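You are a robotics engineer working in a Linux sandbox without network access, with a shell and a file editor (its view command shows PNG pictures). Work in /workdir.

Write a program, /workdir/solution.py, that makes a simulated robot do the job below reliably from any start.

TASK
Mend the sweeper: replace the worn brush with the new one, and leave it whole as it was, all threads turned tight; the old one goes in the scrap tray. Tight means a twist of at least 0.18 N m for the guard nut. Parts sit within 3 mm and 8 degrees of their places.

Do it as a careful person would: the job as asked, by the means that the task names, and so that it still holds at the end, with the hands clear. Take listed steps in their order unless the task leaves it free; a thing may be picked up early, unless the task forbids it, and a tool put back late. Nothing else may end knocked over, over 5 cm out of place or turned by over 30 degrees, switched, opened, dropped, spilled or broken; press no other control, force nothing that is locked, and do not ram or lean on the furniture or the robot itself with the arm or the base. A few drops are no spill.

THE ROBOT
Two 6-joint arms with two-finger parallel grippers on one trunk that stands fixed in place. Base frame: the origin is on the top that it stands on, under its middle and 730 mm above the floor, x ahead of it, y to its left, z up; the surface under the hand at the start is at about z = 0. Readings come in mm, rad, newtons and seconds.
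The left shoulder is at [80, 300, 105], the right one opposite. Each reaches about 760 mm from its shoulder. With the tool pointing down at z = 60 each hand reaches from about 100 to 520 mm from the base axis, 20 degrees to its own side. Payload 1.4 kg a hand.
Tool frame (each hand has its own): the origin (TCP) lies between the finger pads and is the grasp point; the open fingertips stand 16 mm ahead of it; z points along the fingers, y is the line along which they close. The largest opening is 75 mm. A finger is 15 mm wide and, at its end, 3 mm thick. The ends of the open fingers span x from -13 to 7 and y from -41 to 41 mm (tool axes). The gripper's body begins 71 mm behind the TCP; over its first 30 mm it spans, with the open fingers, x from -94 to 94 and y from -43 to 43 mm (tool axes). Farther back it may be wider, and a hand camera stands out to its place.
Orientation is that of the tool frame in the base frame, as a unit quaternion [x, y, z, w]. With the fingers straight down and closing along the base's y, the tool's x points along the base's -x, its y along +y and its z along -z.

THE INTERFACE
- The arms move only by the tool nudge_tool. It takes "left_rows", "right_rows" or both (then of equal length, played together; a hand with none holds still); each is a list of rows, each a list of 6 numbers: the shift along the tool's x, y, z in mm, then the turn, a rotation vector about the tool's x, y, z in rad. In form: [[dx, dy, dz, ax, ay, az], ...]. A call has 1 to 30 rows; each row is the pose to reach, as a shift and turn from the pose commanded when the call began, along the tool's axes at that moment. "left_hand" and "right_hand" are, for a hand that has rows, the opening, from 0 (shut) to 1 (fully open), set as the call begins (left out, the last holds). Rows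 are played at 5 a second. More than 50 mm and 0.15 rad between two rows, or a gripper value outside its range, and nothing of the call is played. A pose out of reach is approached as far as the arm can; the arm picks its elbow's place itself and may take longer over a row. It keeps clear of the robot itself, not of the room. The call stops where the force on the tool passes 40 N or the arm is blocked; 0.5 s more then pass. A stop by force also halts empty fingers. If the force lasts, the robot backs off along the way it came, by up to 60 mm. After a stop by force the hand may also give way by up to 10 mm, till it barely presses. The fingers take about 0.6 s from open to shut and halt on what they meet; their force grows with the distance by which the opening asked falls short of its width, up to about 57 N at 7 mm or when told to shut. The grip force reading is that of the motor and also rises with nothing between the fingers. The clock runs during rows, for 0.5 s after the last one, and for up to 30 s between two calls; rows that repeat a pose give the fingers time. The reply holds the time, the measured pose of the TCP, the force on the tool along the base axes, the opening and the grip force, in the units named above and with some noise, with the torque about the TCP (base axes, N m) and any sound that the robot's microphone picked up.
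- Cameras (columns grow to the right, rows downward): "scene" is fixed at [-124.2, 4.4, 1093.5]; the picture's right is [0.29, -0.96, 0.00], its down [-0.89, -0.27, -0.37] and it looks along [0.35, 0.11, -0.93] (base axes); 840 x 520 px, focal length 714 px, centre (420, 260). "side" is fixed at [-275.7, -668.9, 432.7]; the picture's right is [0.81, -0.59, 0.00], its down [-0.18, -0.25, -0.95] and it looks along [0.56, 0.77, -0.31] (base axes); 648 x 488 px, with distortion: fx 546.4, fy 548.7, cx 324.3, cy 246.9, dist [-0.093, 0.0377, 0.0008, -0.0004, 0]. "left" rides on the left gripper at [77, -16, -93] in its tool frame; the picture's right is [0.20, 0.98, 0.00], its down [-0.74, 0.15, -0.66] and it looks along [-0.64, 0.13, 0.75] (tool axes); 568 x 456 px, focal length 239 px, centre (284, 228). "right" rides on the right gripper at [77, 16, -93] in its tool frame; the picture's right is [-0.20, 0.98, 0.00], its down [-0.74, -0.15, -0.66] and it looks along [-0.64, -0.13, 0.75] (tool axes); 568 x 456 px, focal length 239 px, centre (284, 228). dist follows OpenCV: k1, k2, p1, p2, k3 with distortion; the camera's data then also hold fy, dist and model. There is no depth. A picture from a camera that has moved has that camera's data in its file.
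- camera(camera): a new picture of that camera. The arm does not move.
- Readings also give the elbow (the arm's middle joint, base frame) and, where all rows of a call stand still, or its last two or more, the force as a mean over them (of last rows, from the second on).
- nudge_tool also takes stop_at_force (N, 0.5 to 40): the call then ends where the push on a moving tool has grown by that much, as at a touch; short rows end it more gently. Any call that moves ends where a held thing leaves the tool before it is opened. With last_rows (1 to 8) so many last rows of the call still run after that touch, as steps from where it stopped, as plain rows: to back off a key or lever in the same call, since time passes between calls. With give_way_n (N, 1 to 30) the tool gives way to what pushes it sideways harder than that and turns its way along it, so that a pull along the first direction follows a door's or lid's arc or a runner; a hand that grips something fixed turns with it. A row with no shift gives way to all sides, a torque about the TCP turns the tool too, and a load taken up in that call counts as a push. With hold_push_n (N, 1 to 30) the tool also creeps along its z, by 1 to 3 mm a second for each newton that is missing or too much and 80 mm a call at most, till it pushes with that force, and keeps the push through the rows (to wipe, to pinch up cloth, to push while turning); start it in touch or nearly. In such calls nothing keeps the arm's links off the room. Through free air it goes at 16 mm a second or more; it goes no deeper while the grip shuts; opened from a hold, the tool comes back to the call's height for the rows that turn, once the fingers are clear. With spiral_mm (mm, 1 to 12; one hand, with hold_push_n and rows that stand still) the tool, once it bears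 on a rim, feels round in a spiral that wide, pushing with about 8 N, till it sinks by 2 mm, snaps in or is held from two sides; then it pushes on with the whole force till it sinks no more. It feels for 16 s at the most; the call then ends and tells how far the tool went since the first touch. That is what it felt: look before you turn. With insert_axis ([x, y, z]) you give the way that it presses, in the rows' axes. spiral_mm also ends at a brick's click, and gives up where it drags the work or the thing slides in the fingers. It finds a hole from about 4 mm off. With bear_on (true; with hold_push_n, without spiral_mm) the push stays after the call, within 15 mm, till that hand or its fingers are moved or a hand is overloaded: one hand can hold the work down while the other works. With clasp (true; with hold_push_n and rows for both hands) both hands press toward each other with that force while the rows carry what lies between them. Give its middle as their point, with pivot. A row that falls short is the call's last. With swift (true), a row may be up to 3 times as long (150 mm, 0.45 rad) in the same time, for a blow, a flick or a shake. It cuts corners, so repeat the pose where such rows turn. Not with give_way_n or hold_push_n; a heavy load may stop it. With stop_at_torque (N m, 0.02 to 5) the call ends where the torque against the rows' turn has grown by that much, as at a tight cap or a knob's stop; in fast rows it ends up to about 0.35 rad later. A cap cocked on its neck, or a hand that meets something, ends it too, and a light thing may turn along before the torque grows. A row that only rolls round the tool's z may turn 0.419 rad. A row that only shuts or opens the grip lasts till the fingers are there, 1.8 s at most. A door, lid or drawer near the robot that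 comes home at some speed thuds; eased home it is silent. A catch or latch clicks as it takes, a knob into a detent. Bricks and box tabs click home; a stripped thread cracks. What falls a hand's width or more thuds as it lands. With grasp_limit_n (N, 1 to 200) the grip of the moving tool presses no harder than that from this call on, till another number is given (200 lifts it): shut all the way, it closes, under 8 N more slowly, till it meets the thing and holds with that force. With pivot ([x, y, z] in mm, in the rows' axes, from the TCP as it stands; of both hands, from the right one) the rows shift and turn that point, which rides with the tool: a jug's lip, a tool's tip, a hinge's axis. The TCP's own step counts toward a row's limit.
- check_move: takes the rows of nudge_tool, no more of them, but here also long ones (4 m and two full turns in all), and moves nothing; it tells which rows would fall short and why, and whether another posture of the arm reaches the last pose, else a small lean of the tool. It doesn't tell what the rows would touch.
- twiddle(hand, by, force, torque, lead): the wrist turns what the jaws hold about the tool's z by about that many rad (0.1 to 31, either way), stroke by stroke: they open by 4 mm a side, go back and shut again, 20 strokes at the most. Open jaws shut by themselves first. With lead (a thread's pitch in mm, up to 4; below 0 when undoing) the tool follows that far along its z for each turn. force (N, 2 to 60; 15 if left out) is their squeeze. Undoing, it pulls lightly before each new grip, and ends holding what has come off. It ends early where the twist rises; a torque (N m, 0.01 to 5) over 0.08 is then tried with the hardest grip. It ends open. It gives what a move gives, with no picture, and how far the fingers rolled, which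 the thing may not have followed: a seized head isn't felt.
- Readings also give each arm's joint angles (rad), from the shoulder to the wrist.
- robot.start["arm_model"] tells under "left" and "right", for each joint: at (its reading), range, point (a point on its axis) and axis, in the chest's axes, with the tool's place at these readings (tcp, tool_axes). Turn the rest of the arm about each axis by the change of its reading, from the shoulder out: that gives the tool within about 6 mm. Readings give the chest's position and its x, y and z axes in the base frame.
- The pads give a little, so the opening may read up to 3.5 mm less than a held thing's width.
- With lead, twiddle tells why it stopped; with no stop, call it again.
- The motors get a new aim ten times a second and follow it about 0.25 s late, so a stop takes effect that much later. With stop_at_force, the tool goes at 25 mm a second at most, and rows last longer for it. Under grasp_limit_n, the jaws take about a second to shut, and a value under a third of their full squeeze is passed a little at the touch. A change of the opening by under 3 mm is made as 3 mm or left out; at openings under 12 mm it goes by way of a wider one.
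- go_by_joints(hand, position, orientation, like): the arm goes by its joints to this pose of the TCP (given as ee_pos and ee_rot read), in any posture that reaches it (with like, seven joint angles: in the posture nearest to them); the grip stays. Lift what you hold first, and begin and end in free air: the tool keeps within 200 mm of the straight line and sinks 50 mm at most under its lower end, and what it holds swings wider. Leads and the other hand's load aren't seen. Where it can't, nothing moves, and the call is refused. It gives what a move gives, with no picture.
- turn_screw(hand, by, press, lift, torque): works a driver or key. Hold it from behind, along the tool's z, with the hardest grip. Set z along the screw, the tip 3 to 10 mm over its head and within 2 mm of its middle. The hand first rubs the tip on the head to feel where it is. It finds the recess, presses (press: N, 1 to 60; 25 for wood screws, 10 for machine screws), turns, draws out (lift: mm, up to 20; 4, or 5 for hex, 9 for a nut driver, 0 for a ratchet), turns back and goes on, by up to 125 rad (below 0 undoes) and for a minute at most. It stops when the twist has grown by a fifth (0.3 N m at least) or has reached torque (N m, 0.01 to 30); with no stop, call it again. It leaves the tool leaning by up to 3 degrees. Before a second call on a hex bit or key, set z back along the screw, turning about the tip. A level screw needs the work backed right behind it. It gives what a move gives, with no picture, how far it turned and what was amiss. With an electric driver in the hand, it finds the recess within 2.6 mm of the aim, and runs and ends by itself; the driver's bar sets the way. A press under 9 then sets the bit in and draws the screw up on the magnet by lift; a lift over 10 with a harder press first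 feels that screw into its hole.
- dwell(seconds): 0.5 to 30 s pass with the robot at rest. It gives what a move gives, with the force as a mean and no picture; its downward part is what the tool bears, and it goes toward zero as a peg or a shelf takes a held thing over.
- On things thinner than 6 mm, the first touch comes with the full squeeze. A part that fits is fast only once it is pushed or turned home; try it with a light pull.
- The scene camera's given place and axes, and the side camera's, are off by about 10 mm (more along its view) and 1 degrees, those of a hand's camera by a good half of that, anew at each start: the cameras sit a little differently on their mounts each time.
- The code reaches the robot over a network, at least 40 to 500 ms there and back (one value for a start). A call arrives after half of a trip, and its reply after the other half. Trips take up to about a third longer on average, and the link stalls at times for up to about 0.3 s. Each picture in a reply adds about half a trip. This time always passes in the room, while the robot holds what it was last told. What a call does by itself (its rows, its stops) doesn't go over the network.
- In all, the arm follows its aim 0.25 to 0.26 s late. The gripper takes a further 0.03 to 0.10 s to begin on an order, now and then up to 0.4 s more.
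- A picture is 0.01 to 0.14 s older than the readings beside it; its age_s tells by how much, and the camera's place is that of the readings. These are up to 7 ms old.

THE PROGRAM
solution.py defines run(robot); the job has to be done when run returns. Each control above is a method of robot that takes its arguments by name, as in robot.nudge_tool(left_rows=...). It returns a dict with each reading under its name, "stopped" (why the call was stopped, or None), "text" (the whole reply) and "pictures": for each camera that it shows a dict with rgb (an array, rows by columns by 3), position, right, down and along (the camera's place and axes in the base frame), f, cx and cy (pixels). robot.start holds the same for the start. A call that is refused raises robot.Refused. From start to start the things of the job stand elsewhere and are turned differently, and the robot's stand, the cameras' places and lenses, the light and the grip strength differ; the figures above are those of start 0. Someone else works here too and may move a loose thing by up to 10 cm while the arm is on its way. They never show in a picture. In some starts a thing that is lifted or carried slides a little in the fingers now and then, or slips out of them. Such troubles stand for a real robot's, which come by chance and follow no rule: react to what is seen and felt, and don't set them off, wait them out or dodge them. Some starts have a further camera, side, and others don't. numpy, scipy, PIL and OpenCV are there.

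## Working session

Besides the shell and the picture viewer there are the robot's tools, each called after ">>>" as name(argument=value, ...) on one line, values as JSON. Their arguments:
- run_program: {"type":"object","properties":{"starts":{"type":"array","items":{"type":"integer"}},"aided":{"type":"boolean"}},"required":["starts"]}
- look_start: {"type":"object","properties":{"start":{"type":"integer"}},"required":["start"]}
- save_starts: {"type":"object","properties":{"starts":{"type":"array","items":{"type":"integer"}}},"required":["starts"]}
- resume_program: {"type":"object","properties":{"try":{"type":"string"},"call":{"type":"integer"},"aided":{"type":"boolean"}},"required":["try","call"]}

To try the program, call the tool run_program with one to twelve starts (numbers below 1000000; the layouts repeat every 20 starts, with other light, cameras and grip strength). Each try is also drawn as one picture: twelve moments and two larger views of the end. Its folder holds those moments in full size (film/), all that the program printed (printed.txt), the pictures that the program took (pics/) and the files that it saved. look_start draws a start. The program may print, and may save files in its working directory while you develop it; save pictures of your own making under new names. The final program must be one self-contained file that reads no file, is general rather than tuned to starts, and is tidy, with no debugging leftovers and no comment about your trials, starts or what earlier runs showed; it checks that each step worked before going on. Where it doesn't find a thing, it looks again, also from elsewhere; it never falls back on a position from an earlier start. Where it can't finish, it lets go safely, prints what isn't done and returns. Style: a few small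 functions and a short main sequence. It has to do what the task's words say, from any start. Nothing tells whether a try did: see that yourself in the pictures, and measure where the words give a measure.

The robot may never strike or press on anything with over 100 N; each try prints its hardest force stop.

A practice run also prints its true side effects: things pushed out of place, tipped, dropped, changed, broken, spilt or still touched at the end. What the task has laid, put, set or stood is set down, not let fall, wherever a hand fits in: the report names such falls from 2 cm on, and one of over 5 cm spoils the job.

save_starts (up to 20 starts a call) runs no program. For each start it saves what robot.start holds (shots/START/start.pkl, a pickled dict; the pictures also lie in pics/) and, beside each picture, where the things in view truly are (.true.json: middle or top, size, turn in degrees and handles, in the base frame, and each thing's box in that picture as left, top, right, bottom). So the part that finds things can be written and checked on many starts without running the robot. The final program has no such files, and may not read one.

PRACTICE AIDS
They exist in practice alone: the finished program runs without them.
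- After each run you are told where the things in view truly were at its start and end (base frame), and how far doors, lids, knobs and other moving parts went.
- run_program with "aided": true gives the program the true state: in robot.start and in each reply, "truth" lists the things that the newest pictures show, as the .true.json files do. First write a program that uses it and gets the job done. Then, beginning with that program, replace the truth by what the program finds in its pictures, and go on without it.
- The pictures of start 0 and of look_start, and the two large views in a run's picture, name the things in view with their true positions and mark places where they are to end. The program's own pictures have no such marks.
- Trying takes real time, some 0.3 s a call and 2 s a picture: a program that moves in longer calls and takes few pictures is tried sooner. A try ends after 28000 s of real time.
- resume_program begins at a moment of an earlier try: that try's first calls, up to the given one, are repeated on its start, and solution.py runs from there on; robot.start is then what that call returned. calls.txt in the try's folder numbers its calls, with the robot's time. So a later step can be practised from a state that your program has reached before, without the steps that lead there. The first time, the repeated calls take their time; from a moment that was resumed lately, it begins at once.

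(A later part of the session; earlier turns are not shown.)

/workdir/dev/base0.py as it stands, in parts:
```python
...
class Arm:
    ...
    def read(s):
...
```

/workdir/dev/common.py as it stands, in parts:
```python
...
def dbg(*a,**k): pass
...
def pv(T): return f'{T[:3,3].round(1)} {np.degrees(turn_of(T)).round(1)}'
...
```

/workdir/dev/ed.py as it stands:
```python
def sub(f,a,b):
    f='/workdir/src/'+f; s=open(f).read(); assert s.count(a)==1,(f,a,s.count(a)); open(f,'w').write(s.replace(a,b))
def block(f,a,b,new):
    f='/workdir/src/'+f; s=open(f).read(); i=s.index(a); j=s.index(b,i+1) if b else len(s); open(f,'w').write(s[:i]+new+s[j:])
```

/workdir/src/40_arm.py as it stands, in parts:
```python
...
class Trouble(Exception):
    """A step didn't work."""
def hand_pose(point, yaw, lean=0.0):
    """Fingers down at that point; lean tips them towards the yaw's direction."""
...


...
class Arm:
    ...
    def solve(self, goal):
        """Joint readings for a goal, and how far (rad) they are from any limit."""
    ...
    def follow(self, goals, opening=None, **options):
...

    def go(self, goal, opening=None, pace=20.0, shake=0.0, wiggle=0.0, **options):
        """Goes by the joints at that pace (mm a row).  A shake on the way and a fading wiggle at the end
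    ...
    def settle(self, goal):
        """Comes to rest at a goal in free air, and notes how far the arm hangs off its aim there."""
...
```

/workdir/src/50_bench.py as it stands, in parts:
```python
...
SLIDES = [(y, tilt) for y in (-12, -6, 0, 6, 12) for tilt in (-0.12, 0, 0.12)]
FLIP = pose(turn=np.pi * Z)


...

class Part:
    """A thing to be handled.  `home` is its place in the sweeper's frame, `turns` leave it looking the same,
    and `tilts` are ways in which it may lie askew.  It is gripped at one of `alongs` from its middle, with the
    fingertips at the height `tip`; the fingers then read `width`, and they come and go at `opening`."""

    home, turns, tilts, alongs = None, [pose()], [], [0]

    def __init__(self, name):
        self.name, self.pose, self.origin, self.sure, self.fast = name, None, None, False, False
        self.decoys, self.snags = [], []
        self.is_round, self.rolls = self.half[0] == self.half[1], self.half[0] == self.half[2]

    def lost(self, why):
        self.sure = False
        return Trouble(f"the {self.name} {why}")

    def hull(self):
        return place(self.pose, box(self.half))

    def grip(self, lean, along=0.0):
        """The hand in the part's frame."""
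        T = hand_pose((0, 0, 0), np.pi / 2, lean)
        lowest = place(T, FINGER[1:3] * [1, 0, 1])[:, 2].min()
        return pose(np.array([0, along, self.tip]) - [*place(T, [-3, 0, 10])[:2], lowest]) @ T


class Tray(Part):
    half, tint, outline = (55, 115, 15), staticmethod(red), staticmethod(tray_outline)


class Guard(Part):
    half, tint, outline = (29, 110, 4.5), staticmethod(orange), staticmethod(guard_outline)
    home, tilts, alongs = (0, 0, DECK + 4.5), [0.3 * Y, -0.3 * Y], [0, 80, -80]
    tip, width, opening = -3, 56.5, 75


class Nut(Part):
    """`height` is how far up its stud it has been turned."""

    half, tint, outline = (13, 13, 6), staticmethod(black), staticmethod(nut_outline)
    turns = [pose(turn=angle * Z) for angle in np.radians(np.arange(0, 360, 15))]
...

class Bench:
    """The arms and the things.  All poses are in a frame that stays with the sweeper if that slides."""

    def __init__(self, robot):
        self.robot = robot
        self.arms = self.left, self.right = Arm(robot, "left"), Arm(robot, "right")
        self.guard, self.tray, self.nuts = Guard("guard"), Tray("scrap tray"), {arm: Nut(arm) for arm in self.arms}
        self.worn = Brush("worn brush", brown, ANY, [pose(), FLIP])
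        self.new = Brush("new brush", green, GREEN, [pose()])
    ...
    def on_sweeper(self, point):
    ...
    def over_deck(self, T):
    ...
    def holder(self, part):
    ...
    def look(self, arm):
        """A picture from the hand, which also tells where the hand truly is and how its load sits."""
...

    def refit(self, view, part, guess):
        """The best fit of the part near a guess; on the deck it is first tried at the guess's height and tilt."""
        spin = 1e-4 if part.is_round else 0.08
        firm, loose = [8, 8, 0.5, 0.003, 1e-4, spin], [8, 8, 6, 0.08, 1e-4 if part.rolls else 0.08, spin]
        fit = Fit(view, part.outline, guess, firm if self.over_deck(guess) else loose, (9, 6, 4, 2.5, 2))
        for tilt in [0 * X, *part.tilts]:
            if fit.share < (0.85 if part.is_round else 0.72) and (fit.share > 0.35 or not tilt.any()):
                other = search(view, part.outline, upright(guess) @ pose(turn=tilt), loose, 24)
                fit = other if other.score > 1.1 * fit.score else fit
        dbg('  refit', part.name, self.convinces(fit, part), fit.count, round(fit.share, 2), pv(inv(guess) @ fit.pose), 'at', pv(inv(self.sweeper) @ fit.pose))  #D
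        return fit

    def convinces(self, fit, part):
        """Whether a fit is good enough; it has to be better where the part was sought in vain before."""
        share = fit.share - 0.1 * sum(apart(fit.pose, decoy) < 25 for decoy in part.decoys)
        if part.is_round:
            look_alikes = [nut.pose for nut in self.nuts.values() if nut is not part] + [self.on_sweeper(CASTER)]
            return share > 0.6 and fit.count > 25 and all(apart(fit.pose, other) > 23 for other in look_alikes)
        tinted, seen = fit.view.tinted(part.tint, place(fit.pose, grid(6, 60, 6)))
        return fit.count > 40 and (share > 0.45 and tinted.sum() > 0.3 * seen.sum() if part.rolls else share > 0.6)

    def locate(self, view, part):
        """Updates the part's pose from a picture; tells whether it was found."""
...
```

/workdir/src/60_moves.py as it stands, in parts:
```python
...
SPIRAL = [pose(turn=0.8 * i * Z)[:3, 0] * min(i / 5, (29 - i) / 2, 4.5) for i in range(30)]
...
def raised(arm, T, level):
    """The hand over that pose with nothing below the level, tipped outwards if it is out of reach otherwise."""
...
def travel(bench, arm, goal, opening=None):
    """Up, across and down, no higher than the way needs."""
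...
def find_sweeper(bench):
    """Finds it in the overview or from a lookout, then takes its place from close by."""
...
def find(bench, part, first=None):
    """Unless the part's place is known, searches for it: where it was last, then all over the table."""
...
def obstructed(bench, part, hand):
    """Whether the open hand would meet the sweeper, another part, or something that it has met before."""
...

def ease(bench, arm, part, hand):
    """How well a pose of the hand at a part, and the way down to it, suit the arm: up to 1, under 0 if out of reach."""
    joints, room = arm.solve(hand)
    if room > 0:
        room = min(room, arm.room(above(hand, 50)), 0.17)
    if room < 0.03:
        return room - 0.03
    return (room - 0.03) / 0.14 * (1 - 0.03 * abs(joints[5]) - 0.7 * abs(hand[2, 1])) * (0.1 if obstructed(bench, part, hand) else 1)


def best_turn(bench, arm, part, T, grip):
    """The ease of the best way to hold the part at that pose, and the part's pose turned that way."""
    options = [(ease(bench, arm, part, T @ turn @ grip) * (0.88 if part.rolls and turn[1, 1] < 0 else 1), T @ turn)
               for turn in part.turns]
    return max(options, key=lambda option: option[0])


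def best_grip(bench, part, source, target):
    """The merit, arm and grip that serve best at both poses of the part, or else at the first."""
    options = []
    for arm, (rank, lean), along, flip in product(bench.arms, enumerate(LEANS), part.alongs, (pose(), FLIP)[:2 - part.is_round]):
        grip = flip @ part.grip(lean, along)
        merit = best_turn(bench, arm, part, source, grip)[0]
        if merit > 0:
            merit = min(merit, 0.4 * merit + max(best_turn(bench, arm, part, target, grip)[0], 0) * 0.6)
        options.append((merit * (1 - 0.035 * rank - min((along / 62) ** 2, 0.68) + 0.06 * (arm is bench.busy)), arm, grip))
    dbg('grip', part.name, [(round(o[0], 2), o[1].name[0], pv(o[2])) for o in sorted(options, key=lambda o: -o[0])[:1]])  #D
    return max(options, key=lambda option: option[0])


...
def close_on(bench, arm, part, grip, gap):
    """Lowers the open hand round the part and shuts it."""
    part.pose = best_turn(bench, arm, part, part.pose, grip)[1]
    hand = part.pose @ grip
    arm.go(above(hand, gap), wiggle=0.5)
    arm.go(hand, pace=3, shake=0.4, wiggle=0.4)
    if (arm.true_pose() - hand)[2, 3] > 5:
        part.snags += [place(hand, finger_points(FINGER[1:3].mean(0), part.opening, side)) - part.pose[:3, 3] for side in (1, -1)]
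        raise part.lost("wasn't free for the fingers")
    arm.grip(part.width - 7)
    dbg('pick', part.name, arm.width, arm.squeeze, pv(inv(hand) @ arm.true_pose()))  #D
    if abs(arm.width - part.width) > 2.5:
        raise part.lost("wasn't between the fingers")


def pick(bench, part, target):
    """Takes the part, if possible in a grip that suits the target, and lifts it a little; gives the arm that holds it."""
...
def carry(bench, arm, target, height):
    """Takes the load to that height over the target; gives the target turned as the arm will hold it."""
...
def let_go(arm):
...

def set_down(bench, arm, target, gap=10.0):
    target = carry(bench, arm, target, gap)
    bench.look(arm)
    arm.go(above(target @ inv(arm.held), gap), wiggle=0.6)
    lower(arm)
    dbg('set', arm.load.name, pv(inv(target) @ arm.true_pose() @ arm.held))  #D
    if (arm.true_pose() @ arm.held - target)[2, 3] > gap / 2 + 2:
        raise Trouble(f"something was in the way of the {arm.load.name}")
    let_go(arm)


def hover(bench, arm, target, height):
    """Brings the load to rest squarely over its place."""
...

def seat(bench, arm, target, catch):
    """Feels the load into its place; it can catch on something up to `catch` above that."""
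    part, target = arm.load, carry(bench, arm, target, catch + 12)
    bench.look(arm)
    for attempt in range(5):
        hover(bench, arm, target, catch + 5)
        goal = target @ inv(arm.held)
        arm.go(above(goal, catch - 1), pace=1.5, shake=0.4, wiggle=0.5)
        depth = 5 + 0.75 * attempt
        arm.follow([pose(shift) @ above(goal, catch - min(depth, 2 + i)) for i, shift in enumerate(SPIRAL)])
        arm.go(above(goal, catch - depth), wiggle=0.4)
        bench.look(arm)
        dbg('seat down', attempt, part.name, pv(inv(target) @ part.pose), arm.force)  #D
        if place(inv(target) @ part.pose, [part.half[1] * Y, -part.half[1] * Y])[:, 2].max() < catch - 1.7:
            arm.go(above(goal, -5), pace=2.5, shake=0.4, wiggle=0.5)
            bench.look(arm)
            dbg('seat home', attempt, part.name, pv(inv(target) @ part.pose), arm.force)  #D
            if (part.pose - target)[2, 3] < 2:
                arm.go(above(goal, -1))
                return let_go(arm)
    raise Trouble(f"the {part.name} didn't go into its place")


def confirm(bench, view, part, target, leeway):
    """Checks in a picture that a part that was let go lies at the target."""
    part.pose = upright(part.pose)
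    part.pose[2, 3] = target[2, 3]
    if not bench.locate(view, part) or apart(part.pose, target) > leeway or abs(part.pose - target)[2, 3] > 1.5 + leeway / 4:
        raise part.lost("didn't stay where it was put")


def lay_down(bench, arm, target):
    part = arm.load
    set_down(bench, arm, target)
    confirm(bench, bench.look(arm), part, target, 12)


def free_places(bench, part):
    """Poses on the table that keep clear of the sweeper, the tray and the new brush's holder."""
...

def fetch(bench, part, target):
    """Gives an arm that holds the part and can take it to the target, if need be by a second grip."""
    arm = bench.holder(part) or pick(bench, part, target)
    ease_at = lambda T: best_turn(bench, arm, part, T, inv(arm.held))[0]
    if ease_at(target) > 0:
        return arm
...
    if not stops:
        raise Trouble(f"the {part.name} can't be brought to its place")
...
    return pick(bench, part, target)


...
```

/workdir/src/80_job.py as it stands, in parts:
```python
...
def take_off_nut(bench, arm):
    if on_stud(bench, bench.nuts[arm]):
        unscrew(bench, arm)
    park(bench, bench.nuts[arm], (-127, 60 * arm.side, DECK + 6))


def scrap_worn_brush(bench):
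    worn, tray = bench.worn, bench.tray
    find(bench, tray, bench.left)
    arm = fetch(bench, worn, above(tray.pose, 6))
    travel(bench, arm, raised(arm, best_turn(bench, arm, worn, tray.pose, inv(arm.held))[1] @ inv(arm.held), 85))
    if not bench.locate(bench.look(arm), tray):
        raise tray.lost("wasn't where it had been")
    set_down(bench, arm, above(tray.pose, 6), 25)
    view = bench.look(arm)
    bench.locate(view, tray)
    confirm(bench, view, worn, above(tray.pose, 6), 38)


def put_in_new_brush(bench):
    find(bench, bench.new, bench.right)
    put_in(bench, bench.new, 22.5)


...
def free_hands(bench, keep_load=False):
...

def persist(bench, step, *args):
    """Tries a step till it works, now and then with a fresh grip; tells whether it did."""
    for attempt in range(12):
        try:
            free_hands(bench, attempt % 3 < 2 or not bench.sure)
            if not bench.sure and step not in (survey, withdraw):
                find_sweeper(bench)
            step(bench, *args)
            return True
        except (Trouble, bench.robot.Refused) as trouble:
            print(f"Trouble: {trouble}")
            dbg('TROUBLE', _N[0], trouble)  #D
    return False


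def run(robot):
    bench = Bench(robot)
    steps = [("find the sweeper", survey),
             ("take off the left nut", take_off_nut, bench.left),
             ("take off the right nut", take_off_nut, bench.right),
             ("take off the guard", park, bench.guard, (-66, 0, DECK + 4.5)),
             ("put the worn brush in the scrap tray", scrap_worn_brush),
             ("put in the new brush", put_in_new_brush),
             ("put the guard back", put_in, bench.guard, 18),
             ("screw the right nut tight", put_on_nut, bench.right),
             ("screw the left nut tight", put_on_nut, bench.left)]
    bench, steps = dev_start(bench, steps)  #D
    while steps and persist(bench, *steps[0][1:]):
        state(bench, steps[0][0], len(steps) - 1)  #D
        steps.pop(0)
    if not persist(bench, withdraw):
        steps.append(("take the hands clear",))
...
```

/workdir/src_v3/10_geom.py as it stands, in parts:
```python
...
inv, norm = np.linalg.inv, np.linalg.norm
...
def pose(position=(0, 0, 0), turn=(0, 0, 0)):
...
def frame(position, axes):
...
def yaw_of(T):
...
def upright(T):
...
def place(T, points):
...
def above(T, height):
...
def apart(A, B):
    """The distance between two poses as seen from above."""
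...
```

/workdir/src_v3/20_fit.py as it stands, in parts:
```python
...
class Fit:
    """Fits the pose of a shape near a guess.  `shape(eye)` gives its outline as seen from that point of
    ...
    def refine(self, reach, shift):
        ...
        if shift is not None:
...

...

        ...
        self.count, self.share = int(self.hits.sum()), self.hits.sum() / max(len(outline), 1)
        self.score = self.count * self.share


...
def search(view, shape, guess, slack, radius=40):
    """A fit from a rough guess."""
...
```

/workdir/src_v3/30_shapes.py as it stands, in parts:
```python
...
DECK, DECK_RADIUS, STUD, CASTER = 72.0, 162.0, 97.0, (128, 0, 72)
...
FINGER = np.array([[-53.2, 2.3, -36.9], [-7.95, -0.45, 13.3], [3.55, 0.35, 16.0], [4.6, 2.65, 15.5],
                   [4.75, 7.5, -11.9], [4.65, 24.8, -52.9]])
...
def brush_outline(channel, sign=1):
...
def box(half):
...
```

```bash
cd /workdir; F(){ grep -v '^  \[' | cut -c1-210 | grep -v -E 'settle'; }; grep -B7 -A12 'came to the end' runs/013_start66/dbg.txt | sed -E 's/(left|right) joints allow.*//' | cut -c1-380; echo ======; awk '/STATE take off the guard/{f=1} /STATE put the worn/{f=0} f' runs/013_start76/dbg.txt | F | grep -v 'refit' | grep -v '^look' | head -60
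```

```text
  lower True [-1.8 -3.4 11.5]
  [191] {'stop_at_force': 4, 'right_rows': '15x[9.14, 6.03, 25.8, -0.0, 0.0, 0.0]'} t=461.4 p=[310.6, 209.1, 36.2] F=[-0.5, 0.5, -0.3] M=[-0.02, -0.01, 0.01] w=32.2 g=55.1 
  lower True [-0.8 -2.3  0.9]
set worn brush [1.1 3.4 1.1] [-0.3  0.6 -0.1]
  [192] {'right_hand': 0.59, 'right_rows': '4x[-0.0, 0.0, -0.0, 0.0, -0.0, 0.0]'} t=463.0 p=[310.6, 209.1, 36.2] F=[-0.5, -0.1, 0.7] M=[-0.01, -0.01, -0.07] w=44.2 g=0.0 
  TRUE [('worn brush', [315.0, 216.0, 21.0], -90.0, 11)]
  [193] {'right_rows': '14x[-17.63, -12.22, -40.77, 0.0, 0.0, -0.0]'} t=464.6 p=[311.1, 212.0, 52.7] F=[0.2, -1.8, -0.7] M=[0.0, -0.03, -0.02] w=44.2 g=0.1 right hand out of reach, approached as far as the arm can: row 5 (row 5: the arm would meet the other arm; short by 5.0 mm and 0.0 rad) 
TROUBLE 193 the right arm came to the end of its reach
grip worn brush [(np.float64(0.96), 'l', '[ 0.   5.5 10.4] [119.3 119.3 -15.7]')]
  [194] {'right_rows': '5x[-27.82, -19.38, -63.35, 0.06, -0.09, 0.0]'} t=471.9 p=[312.1, 212.5, 110.3] F=[0.9, -1.4, -0.7] M=[0.03, 0.04, 0.02] w=44.2 g=0.1 
  [195] {'right_rows': '29x[436.82, 112.61, -340.69, 0.26, 0.54, 1.59]'} t=478.3 p=[191.6, -338.6, 173.8] F=[0.6, 0.1, 0.4] M=[-0.01, -0.01, -0.02] w=44.2 g=0.1 
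  [196] {'left_hand': 0.59, 'left_rows': '12x[-81.44, -101.29, 52.93, 0.29, -0.07, 1.5]'} t=481.4 p=[307.7, 231.5, 121.5] F=[-0.4, 0.2, -0.5] M=[0.01, 0.05, -0.02] w=43.7 g=0.0 
  [197] {'left_rows': '5x[8.65, 1.83, 38.42, 0.0, -0.0, 0.0]'} t=483.0 p=[311.8, 229.8, 85.5] F=[-0.1, -0.6, 0.7] M=[0.0, -0.01, 0.03] w=43.7 g=0.1 
  [198] {'camera': 'left'}
look 32 l 37 0.66 surprise [ 0.5 -0.1 -2.3] [0.3 0.1 0.3] at [-83.4 333.4  87.1]
  refit worn brush True 146 0.89 [ 4.5 -1.1 -2.3] [0.1 0.  0.3] at [-82.  324.9  21.8] [ 0.1 -0.  -0.3]
  locate worn brush [-82.  324.9  21.8] [ 0.1 -0.  -0.3]
  [199] {'left_hand': 0.59, 'left_rows': '1x[-1.97, 4.23, -2.38, -0.0, 0.0, -0.0]'} t=484.1 p=[313.1, 228.9, 84.3] F=[-0.8, 0.5, -1.3] M=[-0.02, 0.02, 0.0] w=43.7 g=0.1 
  [200] {'left_rows': '4x[5.39, 1.14, 24.19, 0.0, -0.0, -0.0]'} t=485.6 p=[316.8, 227.9, 63.3] F=[0.3, -0.3, 0.7] M=[0.02, 0.0, 0.02] w=43.7 g=0.1 
  [201] {'left_rows': '11x[0.0, 0.0, 0.0, 0.0, -0.0, -0.0]'} t=488.4 p=[314.5, 227.8, 59.4] F=[-0.9, 1.5, -0.9] M=[0.0, 0.0, 0.02] w=43.7 g=0.0 
======
STATE take off the guard 193
  locate scrap tray [-87.7 321.   14.5] [ 0.5  1.8 -0.1]
grip worn brush [(np.float64(0.94), 'l', '[ 0.   5.5 10.4] [119.3 119.3 -15.7]')]
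  locate worn brush [-0.5  1.2 66.7] [0.1 0.  0.1]
  locate worn brush [-0.6  1.4 66.8] [0.3 0.  0.2]
pick worn brush 32.3 55.7 [1.6 0.6 0.4] [ 0.   0.5 -0.4]
held 81 0.7 [-0.1 -1.5  1. ] [-0.5 -0.1 -0.3]
  TRUE [('worn brush', [299.0, 41.0, 99.0], -90.0, 11)]
  TRUE [('worn brush', [297.0, 42.0, 130.0], -90.0, 11)]
  TRUE [('worn brush', [303.0, 58.0, 129.0], -82.0, 10)]
  TRUE [('worn brush', [286.0, 51.0, 76.0], -84.0, 80)]
TROUBLE 212 the worn brush slipped out (forced at [308. 102. 146.])
  locate worn brush [-14.1  12.9  77.8] [12.1 -0.9  5.6]
grip worn brush [(np.float64(0.86), 'l', '[ 0.   4.7 10.4] [122.  122.  -10.7]')]
  locate worn brush [-13.6  12.   77.2] [12.2 -0.9  5.5]
  locate worn brush [-13.8  12.1  77.3] [12.3 -0.9  5.5]
TROUBLE 222 the worn brush wasn't free for the fingers
  locate worn brush [-10.   10.5  73.3] [11.8 -0.   6.3]
grip worn brush [(np.float64(0.75), 'l', '[ 0.  25.5 10.4] [119.3 119.3 -15.7]')]
  locate worn brush [-13.7  12.1  77. ] [12.   0.7  5.7]
  locate worn brush [-13.7  12.2  77.1] [11.9  0.7  5.7]
TROUBLE 233 the worn brush wasn't free for the fingers
  locate worn brush [-8.8 11.4 74.3] [12.1 -0.7  5.4]
grip worn brush [(np.float64(0.36), 'l', '[ -0.  -44.5  10.4] [119.3 119.3 -15.7]')]
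  locate worn brush [-12.3  14.1  79.9] [12.3  0.6  4.8]
  locate worn brush [-12.5  14.2  79.6] [12.3  0.6  4.9]
TROUBLE 244 the worn brush wasn't free for the fingers
  locate worn brush [-18.7  25.4  85.2] [17.8 -0.1 11.7]
grip worn brush [(np.float64(0.29), 'r', '[-0.  -4.7 10.4] [-122.   122.    10.7]')]
  locate worn brush [-12.1  21.9  82.4] [10.4  2.   4.7]
TROUBLE 250 the worn brush needs another grip
grip worn brush [(np.float64(0.53), 'l', '[ -0.  -26.9  10. ] [-113.4  113.4   25.1]')]
  locate worn brush [-12.8  20.3  81.4] [10.6  2.   4.8]
  locate worn brush [-12.1  12.6  77.1] [11.8  0.5  4.6]
  locate worn brush [-12.1  12.5  77.1] [11.8  0.5  4.6]
pick worn brush 32.6 55.2 [0.2 0.2 0.1] [ 0.1  0.4 -0.8]
held 81 0.76 [0.4 0.9 0.3] [ 0.5  0.4 -0.9]
  TRUE [('worn brush', [288.0, 51.0, 114.0], -85.0, 81)]
  TRUE [('worn brush', [290.0, 49.0, 140.0], -85.0, 82)]
  TRUE [('worn brush', [214.0, 353.0, 135.0], 90.0, 90)]
  TRUE [('worn brush', [212.0, 353.0, 104.0], 90.0, 91)]
  load worn brush 81 0.76 [-0.3  0.   0. ] | 82 [-0.6 -0.3  0.3] [-0.4  0.   0.7] at [-90.2 317.8 106.9] [0. 0. 0.]
  locate scrap tray [-94.  325.2  16.5] [ 1.5 -0.4  0.1]
  TRUE [('worn brush', [206.0, 358.0, 107.0], 91.0, 104)]
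  TRUE [('worn brush', [208.0, 358.0, 49.0], 91.0, 103)]
  load worn brush 69 0.65 [-0.2 -0.1  0. ] | 75 [-0.4 -0.5  0.3] [-0.4  0.   0.6] at [-94.9 322.5  51.6] [0.  0.  0.2]
  SLID
  TRUE [('worn brush', [207.0, 361.0, 47.0], 90.0, 104)]
  TRUE [('worn brush', [207.0, 360.0, 22.0], 91.0, 104)]
  lower True [-0.3  1.2 25.2]
  lower True [ 0.2 -0.2 -0. ]
set worn brush [-3.1 -0.9  1.3] [0.1 0.7 0.6]
  locate scrap tray [-95.1 327.5  16.7] [ 1.4  1.1 -0.3]
  locate worn brush [-98.5 325.5  23.5] [1.3 0.  0.5]
```

```bash
cd /workdir; python3 - <<'E'
exec(open('dev/ed.py').read())
block('50_bench.py','class Part:','class Bench:','''class Part:
    """A thing to be handled.  `home` is its place in the sweeper's frame and `berth` where it waits there;
    `turns` leave it looking the same, and `tilts` are ways in which it may lie askew.  It is gripped at one of
    `alongs` from its middle, with the fingertips at the height `tip`; the fingers then read `width`, and they
    come and go at `opening`.  `decoys` are places where it was sought in vain, `snags` where the fingers caught."""

    home, berth, turns, tilts, alongs = None, None, [pose()], [], [0]

    def __init__(self, name):
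        self.name, self.pose, self.origin, self.sure = name, None, None, False
        self.fast, self.leans, self.decoys, self.snags = False, False, [], []
        self.is_round, self.rolls = self.half[0] == self.half[1], self.half[0] == self.half[2]

    def lost(self, why):
        self.sure = False
        return Trouble(f"the {self.name} {why}")

    def hull(self):
        return place(self.pose, box(self.half))

    def ways(self, T):
        """The poses that the hand can take for T."""
        return [T @ turn for turn in self.turns]

    def grip(self, lean, along=0.0):
        """The hand in the part's frame."""
        T = hand_pose((0, 0, 0), np.pi / 2, lean)
        lowest = place(T, FINGER[1:3] * [1, 0, 1])[:, 2].min()
        return pose(np.array([0, along, self.tip]) - [*place(T, [-3, 0, 10])[:2], lowest]) @ T


class Tray(Part):
    half, tint, outline = (55, 115, 15), staticmethod(red), staticmethod(tray_outline)


class Guard(Part):
    half, tint, outline = (29, 110, 4.5), staticmethod(orange), staticmethod(guard_outline)
    home, berth, tilts, alongs = (0, 0, DECK + 4.5), (-66, 0, DECK + 4.5), [0.3 * Y, -0.3 * Y], [0, 80, -80]
    tip, width, opening = -3, 56.5, 75


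class Nut(Part):
    """`height` is how far up its stud it has been turned."""

    half, tint, outline = (13, 13, 6), staticmethod(black), staticmethod(nut_outline)
    tilts = [0.5 * pose(turn=angle * Z)[:3, 0] for angle in np.radians(np.arange(0, 360, 60))]
    tip, width, opening = -3.5, 24.4, 44

    def __init__(self, arm):
        super().__init__(f"{arm.name} nut")
        self.home, self.berth = (0, arm.side * STUD, DECK + 15), (-127, arm.side * 60, DECK + 6)
        self.height, self.fast = 0.0, True

    def ways(self, T):
        """Level, and with the fingers across its lean if it has one."""
        across = np.arctan2(T[0, 2], -T[1, 2])
        turns = np.arange(0, 360, 15) if T[2, 2] > UPRIGHT else [0, 15, -15, 180, 195, 165]
        return [pose(T[:3, 3], (across + turn) * Z) for turn in np.radians(turns)]


class Brush(Part):
    half, home, tilts, alongs = (17, 70, 17), (0, 0, DECK - 5.3), [0.25 * X, -0.25 * X], [0, -20, 50, -50]
    tip, width, opening = -6, 32.2, 44

    def __init__(self, name, tint, channel, flips):
        super().__init__(name)
        self.tint, self.outline = tint, brush_outline(channel)
        self.turns = [flip @ pose(turn=roll * Y) for flip in flips for roll in np.radians([0, 8, -8, 16, -16, 26, -26])]


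''')
sub('50_bench.py','''FLIP = pose(turn=np.pi * Z)
''','''FLIP, UPRIGHT = pose(turn=np.pi * Z), np.cos(np.radians(8))
''')
block('50_bench.py','    def refit(','    def convinces','''    def at_rest(self, part, T):
        """The pose made level and set on what bears the part, if it is nearly so."""
        if part is self.tray:
            return above(upright(T), part.half[2] - T[2, 3])
        levels = np.array([part.home[2], DECK + part.half[2], DECK + 9 + part.half[2]]) - T[2, 3]
        if self.over_deck(T) and abs(T[2, 1 if part.rolls else :2]).max() < 0.07 and abs(levels).min() < 3:
            return above(upright(T), min(levels, key=abs))
        return T

    def refit(self, view, part, guess):
        """The best fit of the part near a guess; on the deck it is first tried at the guess's height and tilt."""
        guess, spin = self.at_rest(part, guess), 1e-4 if part.is_round else 0.08
        firm, loose = [8, 8, 0.5, 0.003, 1e-4, spin], [8, 8, 6, 0.08, 1e-4 if part.rolls else 0.08, spin]
        if part is self.tray:
            loose = [8, 8, 1.5, 0.01, 0.01, spin]
        fit = Fit(view, part.outline, guess, firm if self.over_deck(guess) else loose, (9, 6, 4, 2.5, 2))
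        for tilt in [0 * X, *part.tilts]:
            if fit.share < (0.85 if part.is_round else 0.72) and (fit.share > 0.35 or not tilt.any()):
                other = search(view, part.outline, upright(guess) @ pose(turn=tilt), loose, 24)
                fit = other if other.score > 1.1 * fit.score else fit
        dbg('  refit', part.name, self.convinces(fit, part), fit.count, round(fit.share, 2), pv(inv(guess) @ fit.pose), 'at', pv(inv(self.sweeper) @ fit.pose))  #D
        return fit

'''.replace("abs(T[2, 1 if part.rolls else :2]).max() < 0.07","abs(T[2, int(part.rolls):2]).max() < 0.07"))
block('60_moves.py','def ease(','def best_grip','''def ease(bench, arm, part, hand):
    """How well a pose of the hand at a part, and the way down to it, suit the arm: up to 1, under 0 if out of reach."""
    joints, room = arm.solve(hand)
    if room > 0:
        room = min(room, arm.room(above(hand, 50)), 0.17)
    if room < 0.03:
        return room - 0.03
    own_side = np.clip(1.6 + arm.side * hand[1, 3] / 200, 0.2, 1)
    comfort = (room - 0.03) / 0.14 * own_side * (1 - 0.03 * abs(joints[5]) - 0.7 * abs(hand[2, 1]))
    return 0.1 * comfort if obstructed(bench, part, hand) else comfort


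def best_turn(bench, arm, part, T, grip):
    """The ease of the best way to hold the part at that pose, and the part's pose turned that way."""
    options = [(ease(bench, arm, part, way @ grip) * (0.88 if part.rolls and way[:3, 1] @ T[:3, 1] < 0 else 1), way)
               for way in part.ways(T)]
    return max(options, key=lambda option: option[0])


''')
sub('60_moves.py','''    part.pose = best_turn(bench, arm, part, part.pose, grip)[1]
    hand =''','''    part.leans = part.is_round and part.pose[2, 2] < UPRIGHT
    part.pose = best_turn(bench, arm, part, part.pose, grip)[1]
    hand =''')
block('60_moves.py','def seat(','def confirm','''def seat(bench, arm, target, catch):
    """Feels the load into its place, over which it can catch at the height `catch`; tells whether it went in."""
    part, target = arm.load, carry(bench, arm, target, catch + 12)
    bench.look(arm)
    for depth, aside in [(5, 0 * X), (6.5, 0 * X), (6.5, 2 * X), (6.5, -2 * X), (6.5, 2 * Y), (6.5, -2 * Y)]:
        hover(bench, arm, pose(aside) @ target, catch + 5)
        goal = pose(aside) @ target @ inv(arm.held)
        arm.go(above(goal, catch - 1), pace=1.5, shake=0.4, wiggle=0.5)
        arm.follow([pose(shift) @ above(goal, catch - min(depth, 2 + i)) for i, shift in enumerate(SPIRAL)])
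        arm.go(above(goal, catch - depth), wiggle=0.4)
        bench.look(arm)
        dbg('seat down', depth, aside, part.name, pv(inv(target) @ part.pose), arm.force)  #D
        if place(inv(target) @ part.pose, [part.half[1] * Y, -part.half[1] * Y])[:, 2].max() < catch - 1.7:
            arm.go(above(goal, -5), pace=2.5, shake=0.4, wiggle=0.5)
            bench.look(arm)
            dbg('seat home', part.name, pv(inv(target) @ part.pose), arm.force)  #D
            if (part.pose - target)[2, 3] < 2:
                arm.go(above(goal, -1))
                let_go(arm)
                return True
    return False


''')
sub('60_moves.py','''    set_down(bench, arm, target)
''','''    set_down(bench, arm, target, 20 if part.leans else 10)
''')
sub('60_moves.py','def set_down(bench, arm, target, gap=10.0):','def set_down(bench, arm, target, gap):')
block('60_moves.py','def fetch(',None,'''def lay_aside(bench, arm, target):
    """Lays the load down where it can be taken again in a grip that suits the target."""
    part = arm.load
    ease_at = lambda T: best_turn(bench, arm, part, T, inv(arm.held))[0]
    if part.berth and ease_at(bench.on_sweeper(part.berth)) > 0.2:
        return lay_down(bench, arm, bench.on_sweeper(part.berth))
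    stops = [T for T in free_places(bench, part) if ease_at(T) > 0.5]
    if not stops:
        raise Trouble(f"there is no room to lay the {part.name} down")
    lay_down(bench, arm, max(stops, key=lambda T: best_grip(bench, part, T, target)[0] + ease_at(T) - apart(T, part.pose) / 1800))


def fetch(bench, part, target):
    """Gives an arm that holds the part and can take it to the target, if need be by a second grip."""
    arm = bench.holder(part) or pick(bench, part, target)
    if best_turn(bench, arm, part, target, inv(arm.held))[0] > 0 and not part.leans:
        return arm
    lay_aside(bench, arm, target)
    return pick(bench, part, target)


def park(bench, part):
    target = bench.on_sweeper(part.berth)
    lay_down(bench, fetch(bench, part, target), target)


def put_in(bench, part, catch, height=0.0):
    """Puts a part into its place in the sweeper, or to that height over it."""
    target = above(bench.on_sweeper(part.home), height)
    arm = fetch(bench, part, target)
    if not seat(bench, arm, target, catch):
        lay_aside(bench, arm, target)
        raise Trouble(f"the {part.name} didn't go into its place")
    confirm(bench, bench.look(arm), part, target, 3)


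''')
sub('80_job.py','park(bench, bench.nuts[arm], (-127, 60 * arm.side, DECK + 6))','park(bench, bench.nuts[arm])')
sub('80_job.py','park, bench.guard, (-66, 0, DECK + 4.5))','park, bench.guard)')
block('80_job.py','def scrap_worn_brush','def put_in_new_brush','''def scrap_worn_brush(bench):
    worn, tray = bench.worn, bench.tray
    in_tray = lambda: above(bench.at_rest(tray, tray.pose), 6)
    find(bench, tray, bench.left)
    arm = fetch(bench, worn, in_tray())
    travel(bench, arm, raised(arm, best_turn(bench, arm, worn, in_tray(), inv(arm.held))[1] @ inv(arm.held), 85))
    if not bench.locate(bench.look(arm), tray):
        raise tray.lost("wasn't where it had been")
    set_down(bench, arm, in_tray(), 25)
    view = bench.look(arm)
    bench.locate(view, tray)
    confirm(bench, view, worn, in_tray(), 38)


''')
block('80_job.py','def persist','def run','''def persist(bench, step, *args):
    """Tries a step till it works, with a fresh grip after three failures in one; tells whether it did."""
    stuck = 0
    for _ in range(12):
        try:
            free_hands(bench, stuck < 3 or not bench.sure)
            if not bench.sure and step not in (survey, withdraw):
                find_sweeper(bench)
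            step(bench, *args)
            return True
        except (Trouble, bench.robot.Refused) as trouble:
            stuck = stuck % 3 + 1 if any(arm.load for arm in bench.arms) else 0
            print(f"Trouble: {trouble}")
            dbg('TROUBLE', _N[0], trouble)  #D
    return False


''')
E
dev/final.sh; dev/mk.sh; python3 dev/t4.py 0 3 6 10 | cut -c1-330
```

```text
unused local colours at
unused local ways across
undefined []
unused ['run']
 1292  7516 58730 solution.py
0 [300.  90.] new r l20 a-6 (0.97 y78r0) (0.98 y90r0) 2.3 | 
    worn l l15 a5 (0.97 y-90r0) (0.85 y90r0F) | guard r l20 a-6 (0.98 y90r0) (0.99 y90r0) | nut l l15 a-5 (1.00 y-60r0) (1.00 y-30r0) | nut r l15 a-5 (1.00 y75r0) (1.00 y45r0) 
3 [400.  40.] new r l15 a-5 (0.94 y108r0) (0.88 y92r-8) 2.5 | 
    worn l l15 a5 (0.97 y-90r0) (0.94 y-90r0) | guard l l20 a6 (0.97 y-90r0) (0.98 y-90r0) | nut l l15 a-5 (1.00 y-45r0) (1.00 y-30r0) | nut r l15 a-5 (1.00 y60r0) (1.00 y30r0) 
6 [ 400. -110.] new r l15 a-5 (0.96 y60r0) (0.97 y90r0) 2.0 | 
    worn l l20 a26 (0.78 y-93r8) (0.96 y-90r0) | guard r l15 a-5 (0.97 y90r0) (0.97 y90r0) | nut r l20 a-6 (1.00 y45r0) (1.00 y45r0) | nut r l15 a-5 (1.00 y30r0) (1.00 y15r0) 
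10 [400. -60.] new r l15 a5 (0.97 y-72r0) (-0.18 y-90r0)
      from [ 402. -371.   25.] [ 0.  0. 18.] via 5 [ 224.3 -344.1   17. ] [  0.   0. -15.] 0.95 then r l15 a-5 (0.95 y75r0) (0.97 y90r0) 15.9 | 
    worn l l25 a7 (0.98 y-90r0) (0.95 y-90r0) | guard r l20 a-6 (0.97 y90r0) (0.97 y90r0) | nut l l15 a-5 (1.00 y-60r0) (1.00 y-45r0) | nut r l15 a-5 (1.00 y45r0) (1.00 y30r0) 
```

```bash
cd /workdir; python3 - <<'E'
exec(open('dev/ed.py').read())
sub('50_bench.py','''        across = np.arctan2(T[0, 2], -T[1, 2])
        turns = np.arange(0, 360, 15) if T[2, 2] > UPRIGHT else [0, 15, -15, 180, 195, 165]
        return [pose(T[:3, 3], (across + turn) * Z) for turn in np.radians(turns)]
''','''        if T[2, 2] > UPRIGHT:
            yaws = yaw_of(T) + np.radians(np.arange(0, 360, 15))
        else:
            yaws = np.arctan2(T[0, 2], -T[1, 2]) + np.radians([0, 15, -15, 180, 195, 165])
        return [pose(T[:3, 3], yaw * Z) for yaw in yaws]
''')
sub('20_fit.py','self.score = self.count * self.share','self.score = self.count * self.share ** 2')
E
cat > dev/lean.py <<'E'

_seat=seat; _LEANED=set()
def seat(bench,arm,target,catch):
    p=arm.load
    if p.is_round and p.name not in _LEANED:
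        _LEANED.add(p.name)
        a=_rng.uniform(0,2*np.pi)
        off=_rng.uniform(5,11)*np.array([np.cos(a),np.sin(a),0]) if _rng.random()<0.5 else np.array([_rng.choice([-32,32,-16,16]),-arm.side*_rng.uniform(25,50),0])
        T=carry(bench,arm,pose(off)@target,8); arm.settle(above(T@inv(arm.held),5))
        let_go(arm)
        raise p.lost(f"was dropped on purpose at {off.round()}")
    return _seat(bench,arm,target,catch)
E
dev/mk.sh dev/drops.py dev/lean.py
```

```text
(no output)
```

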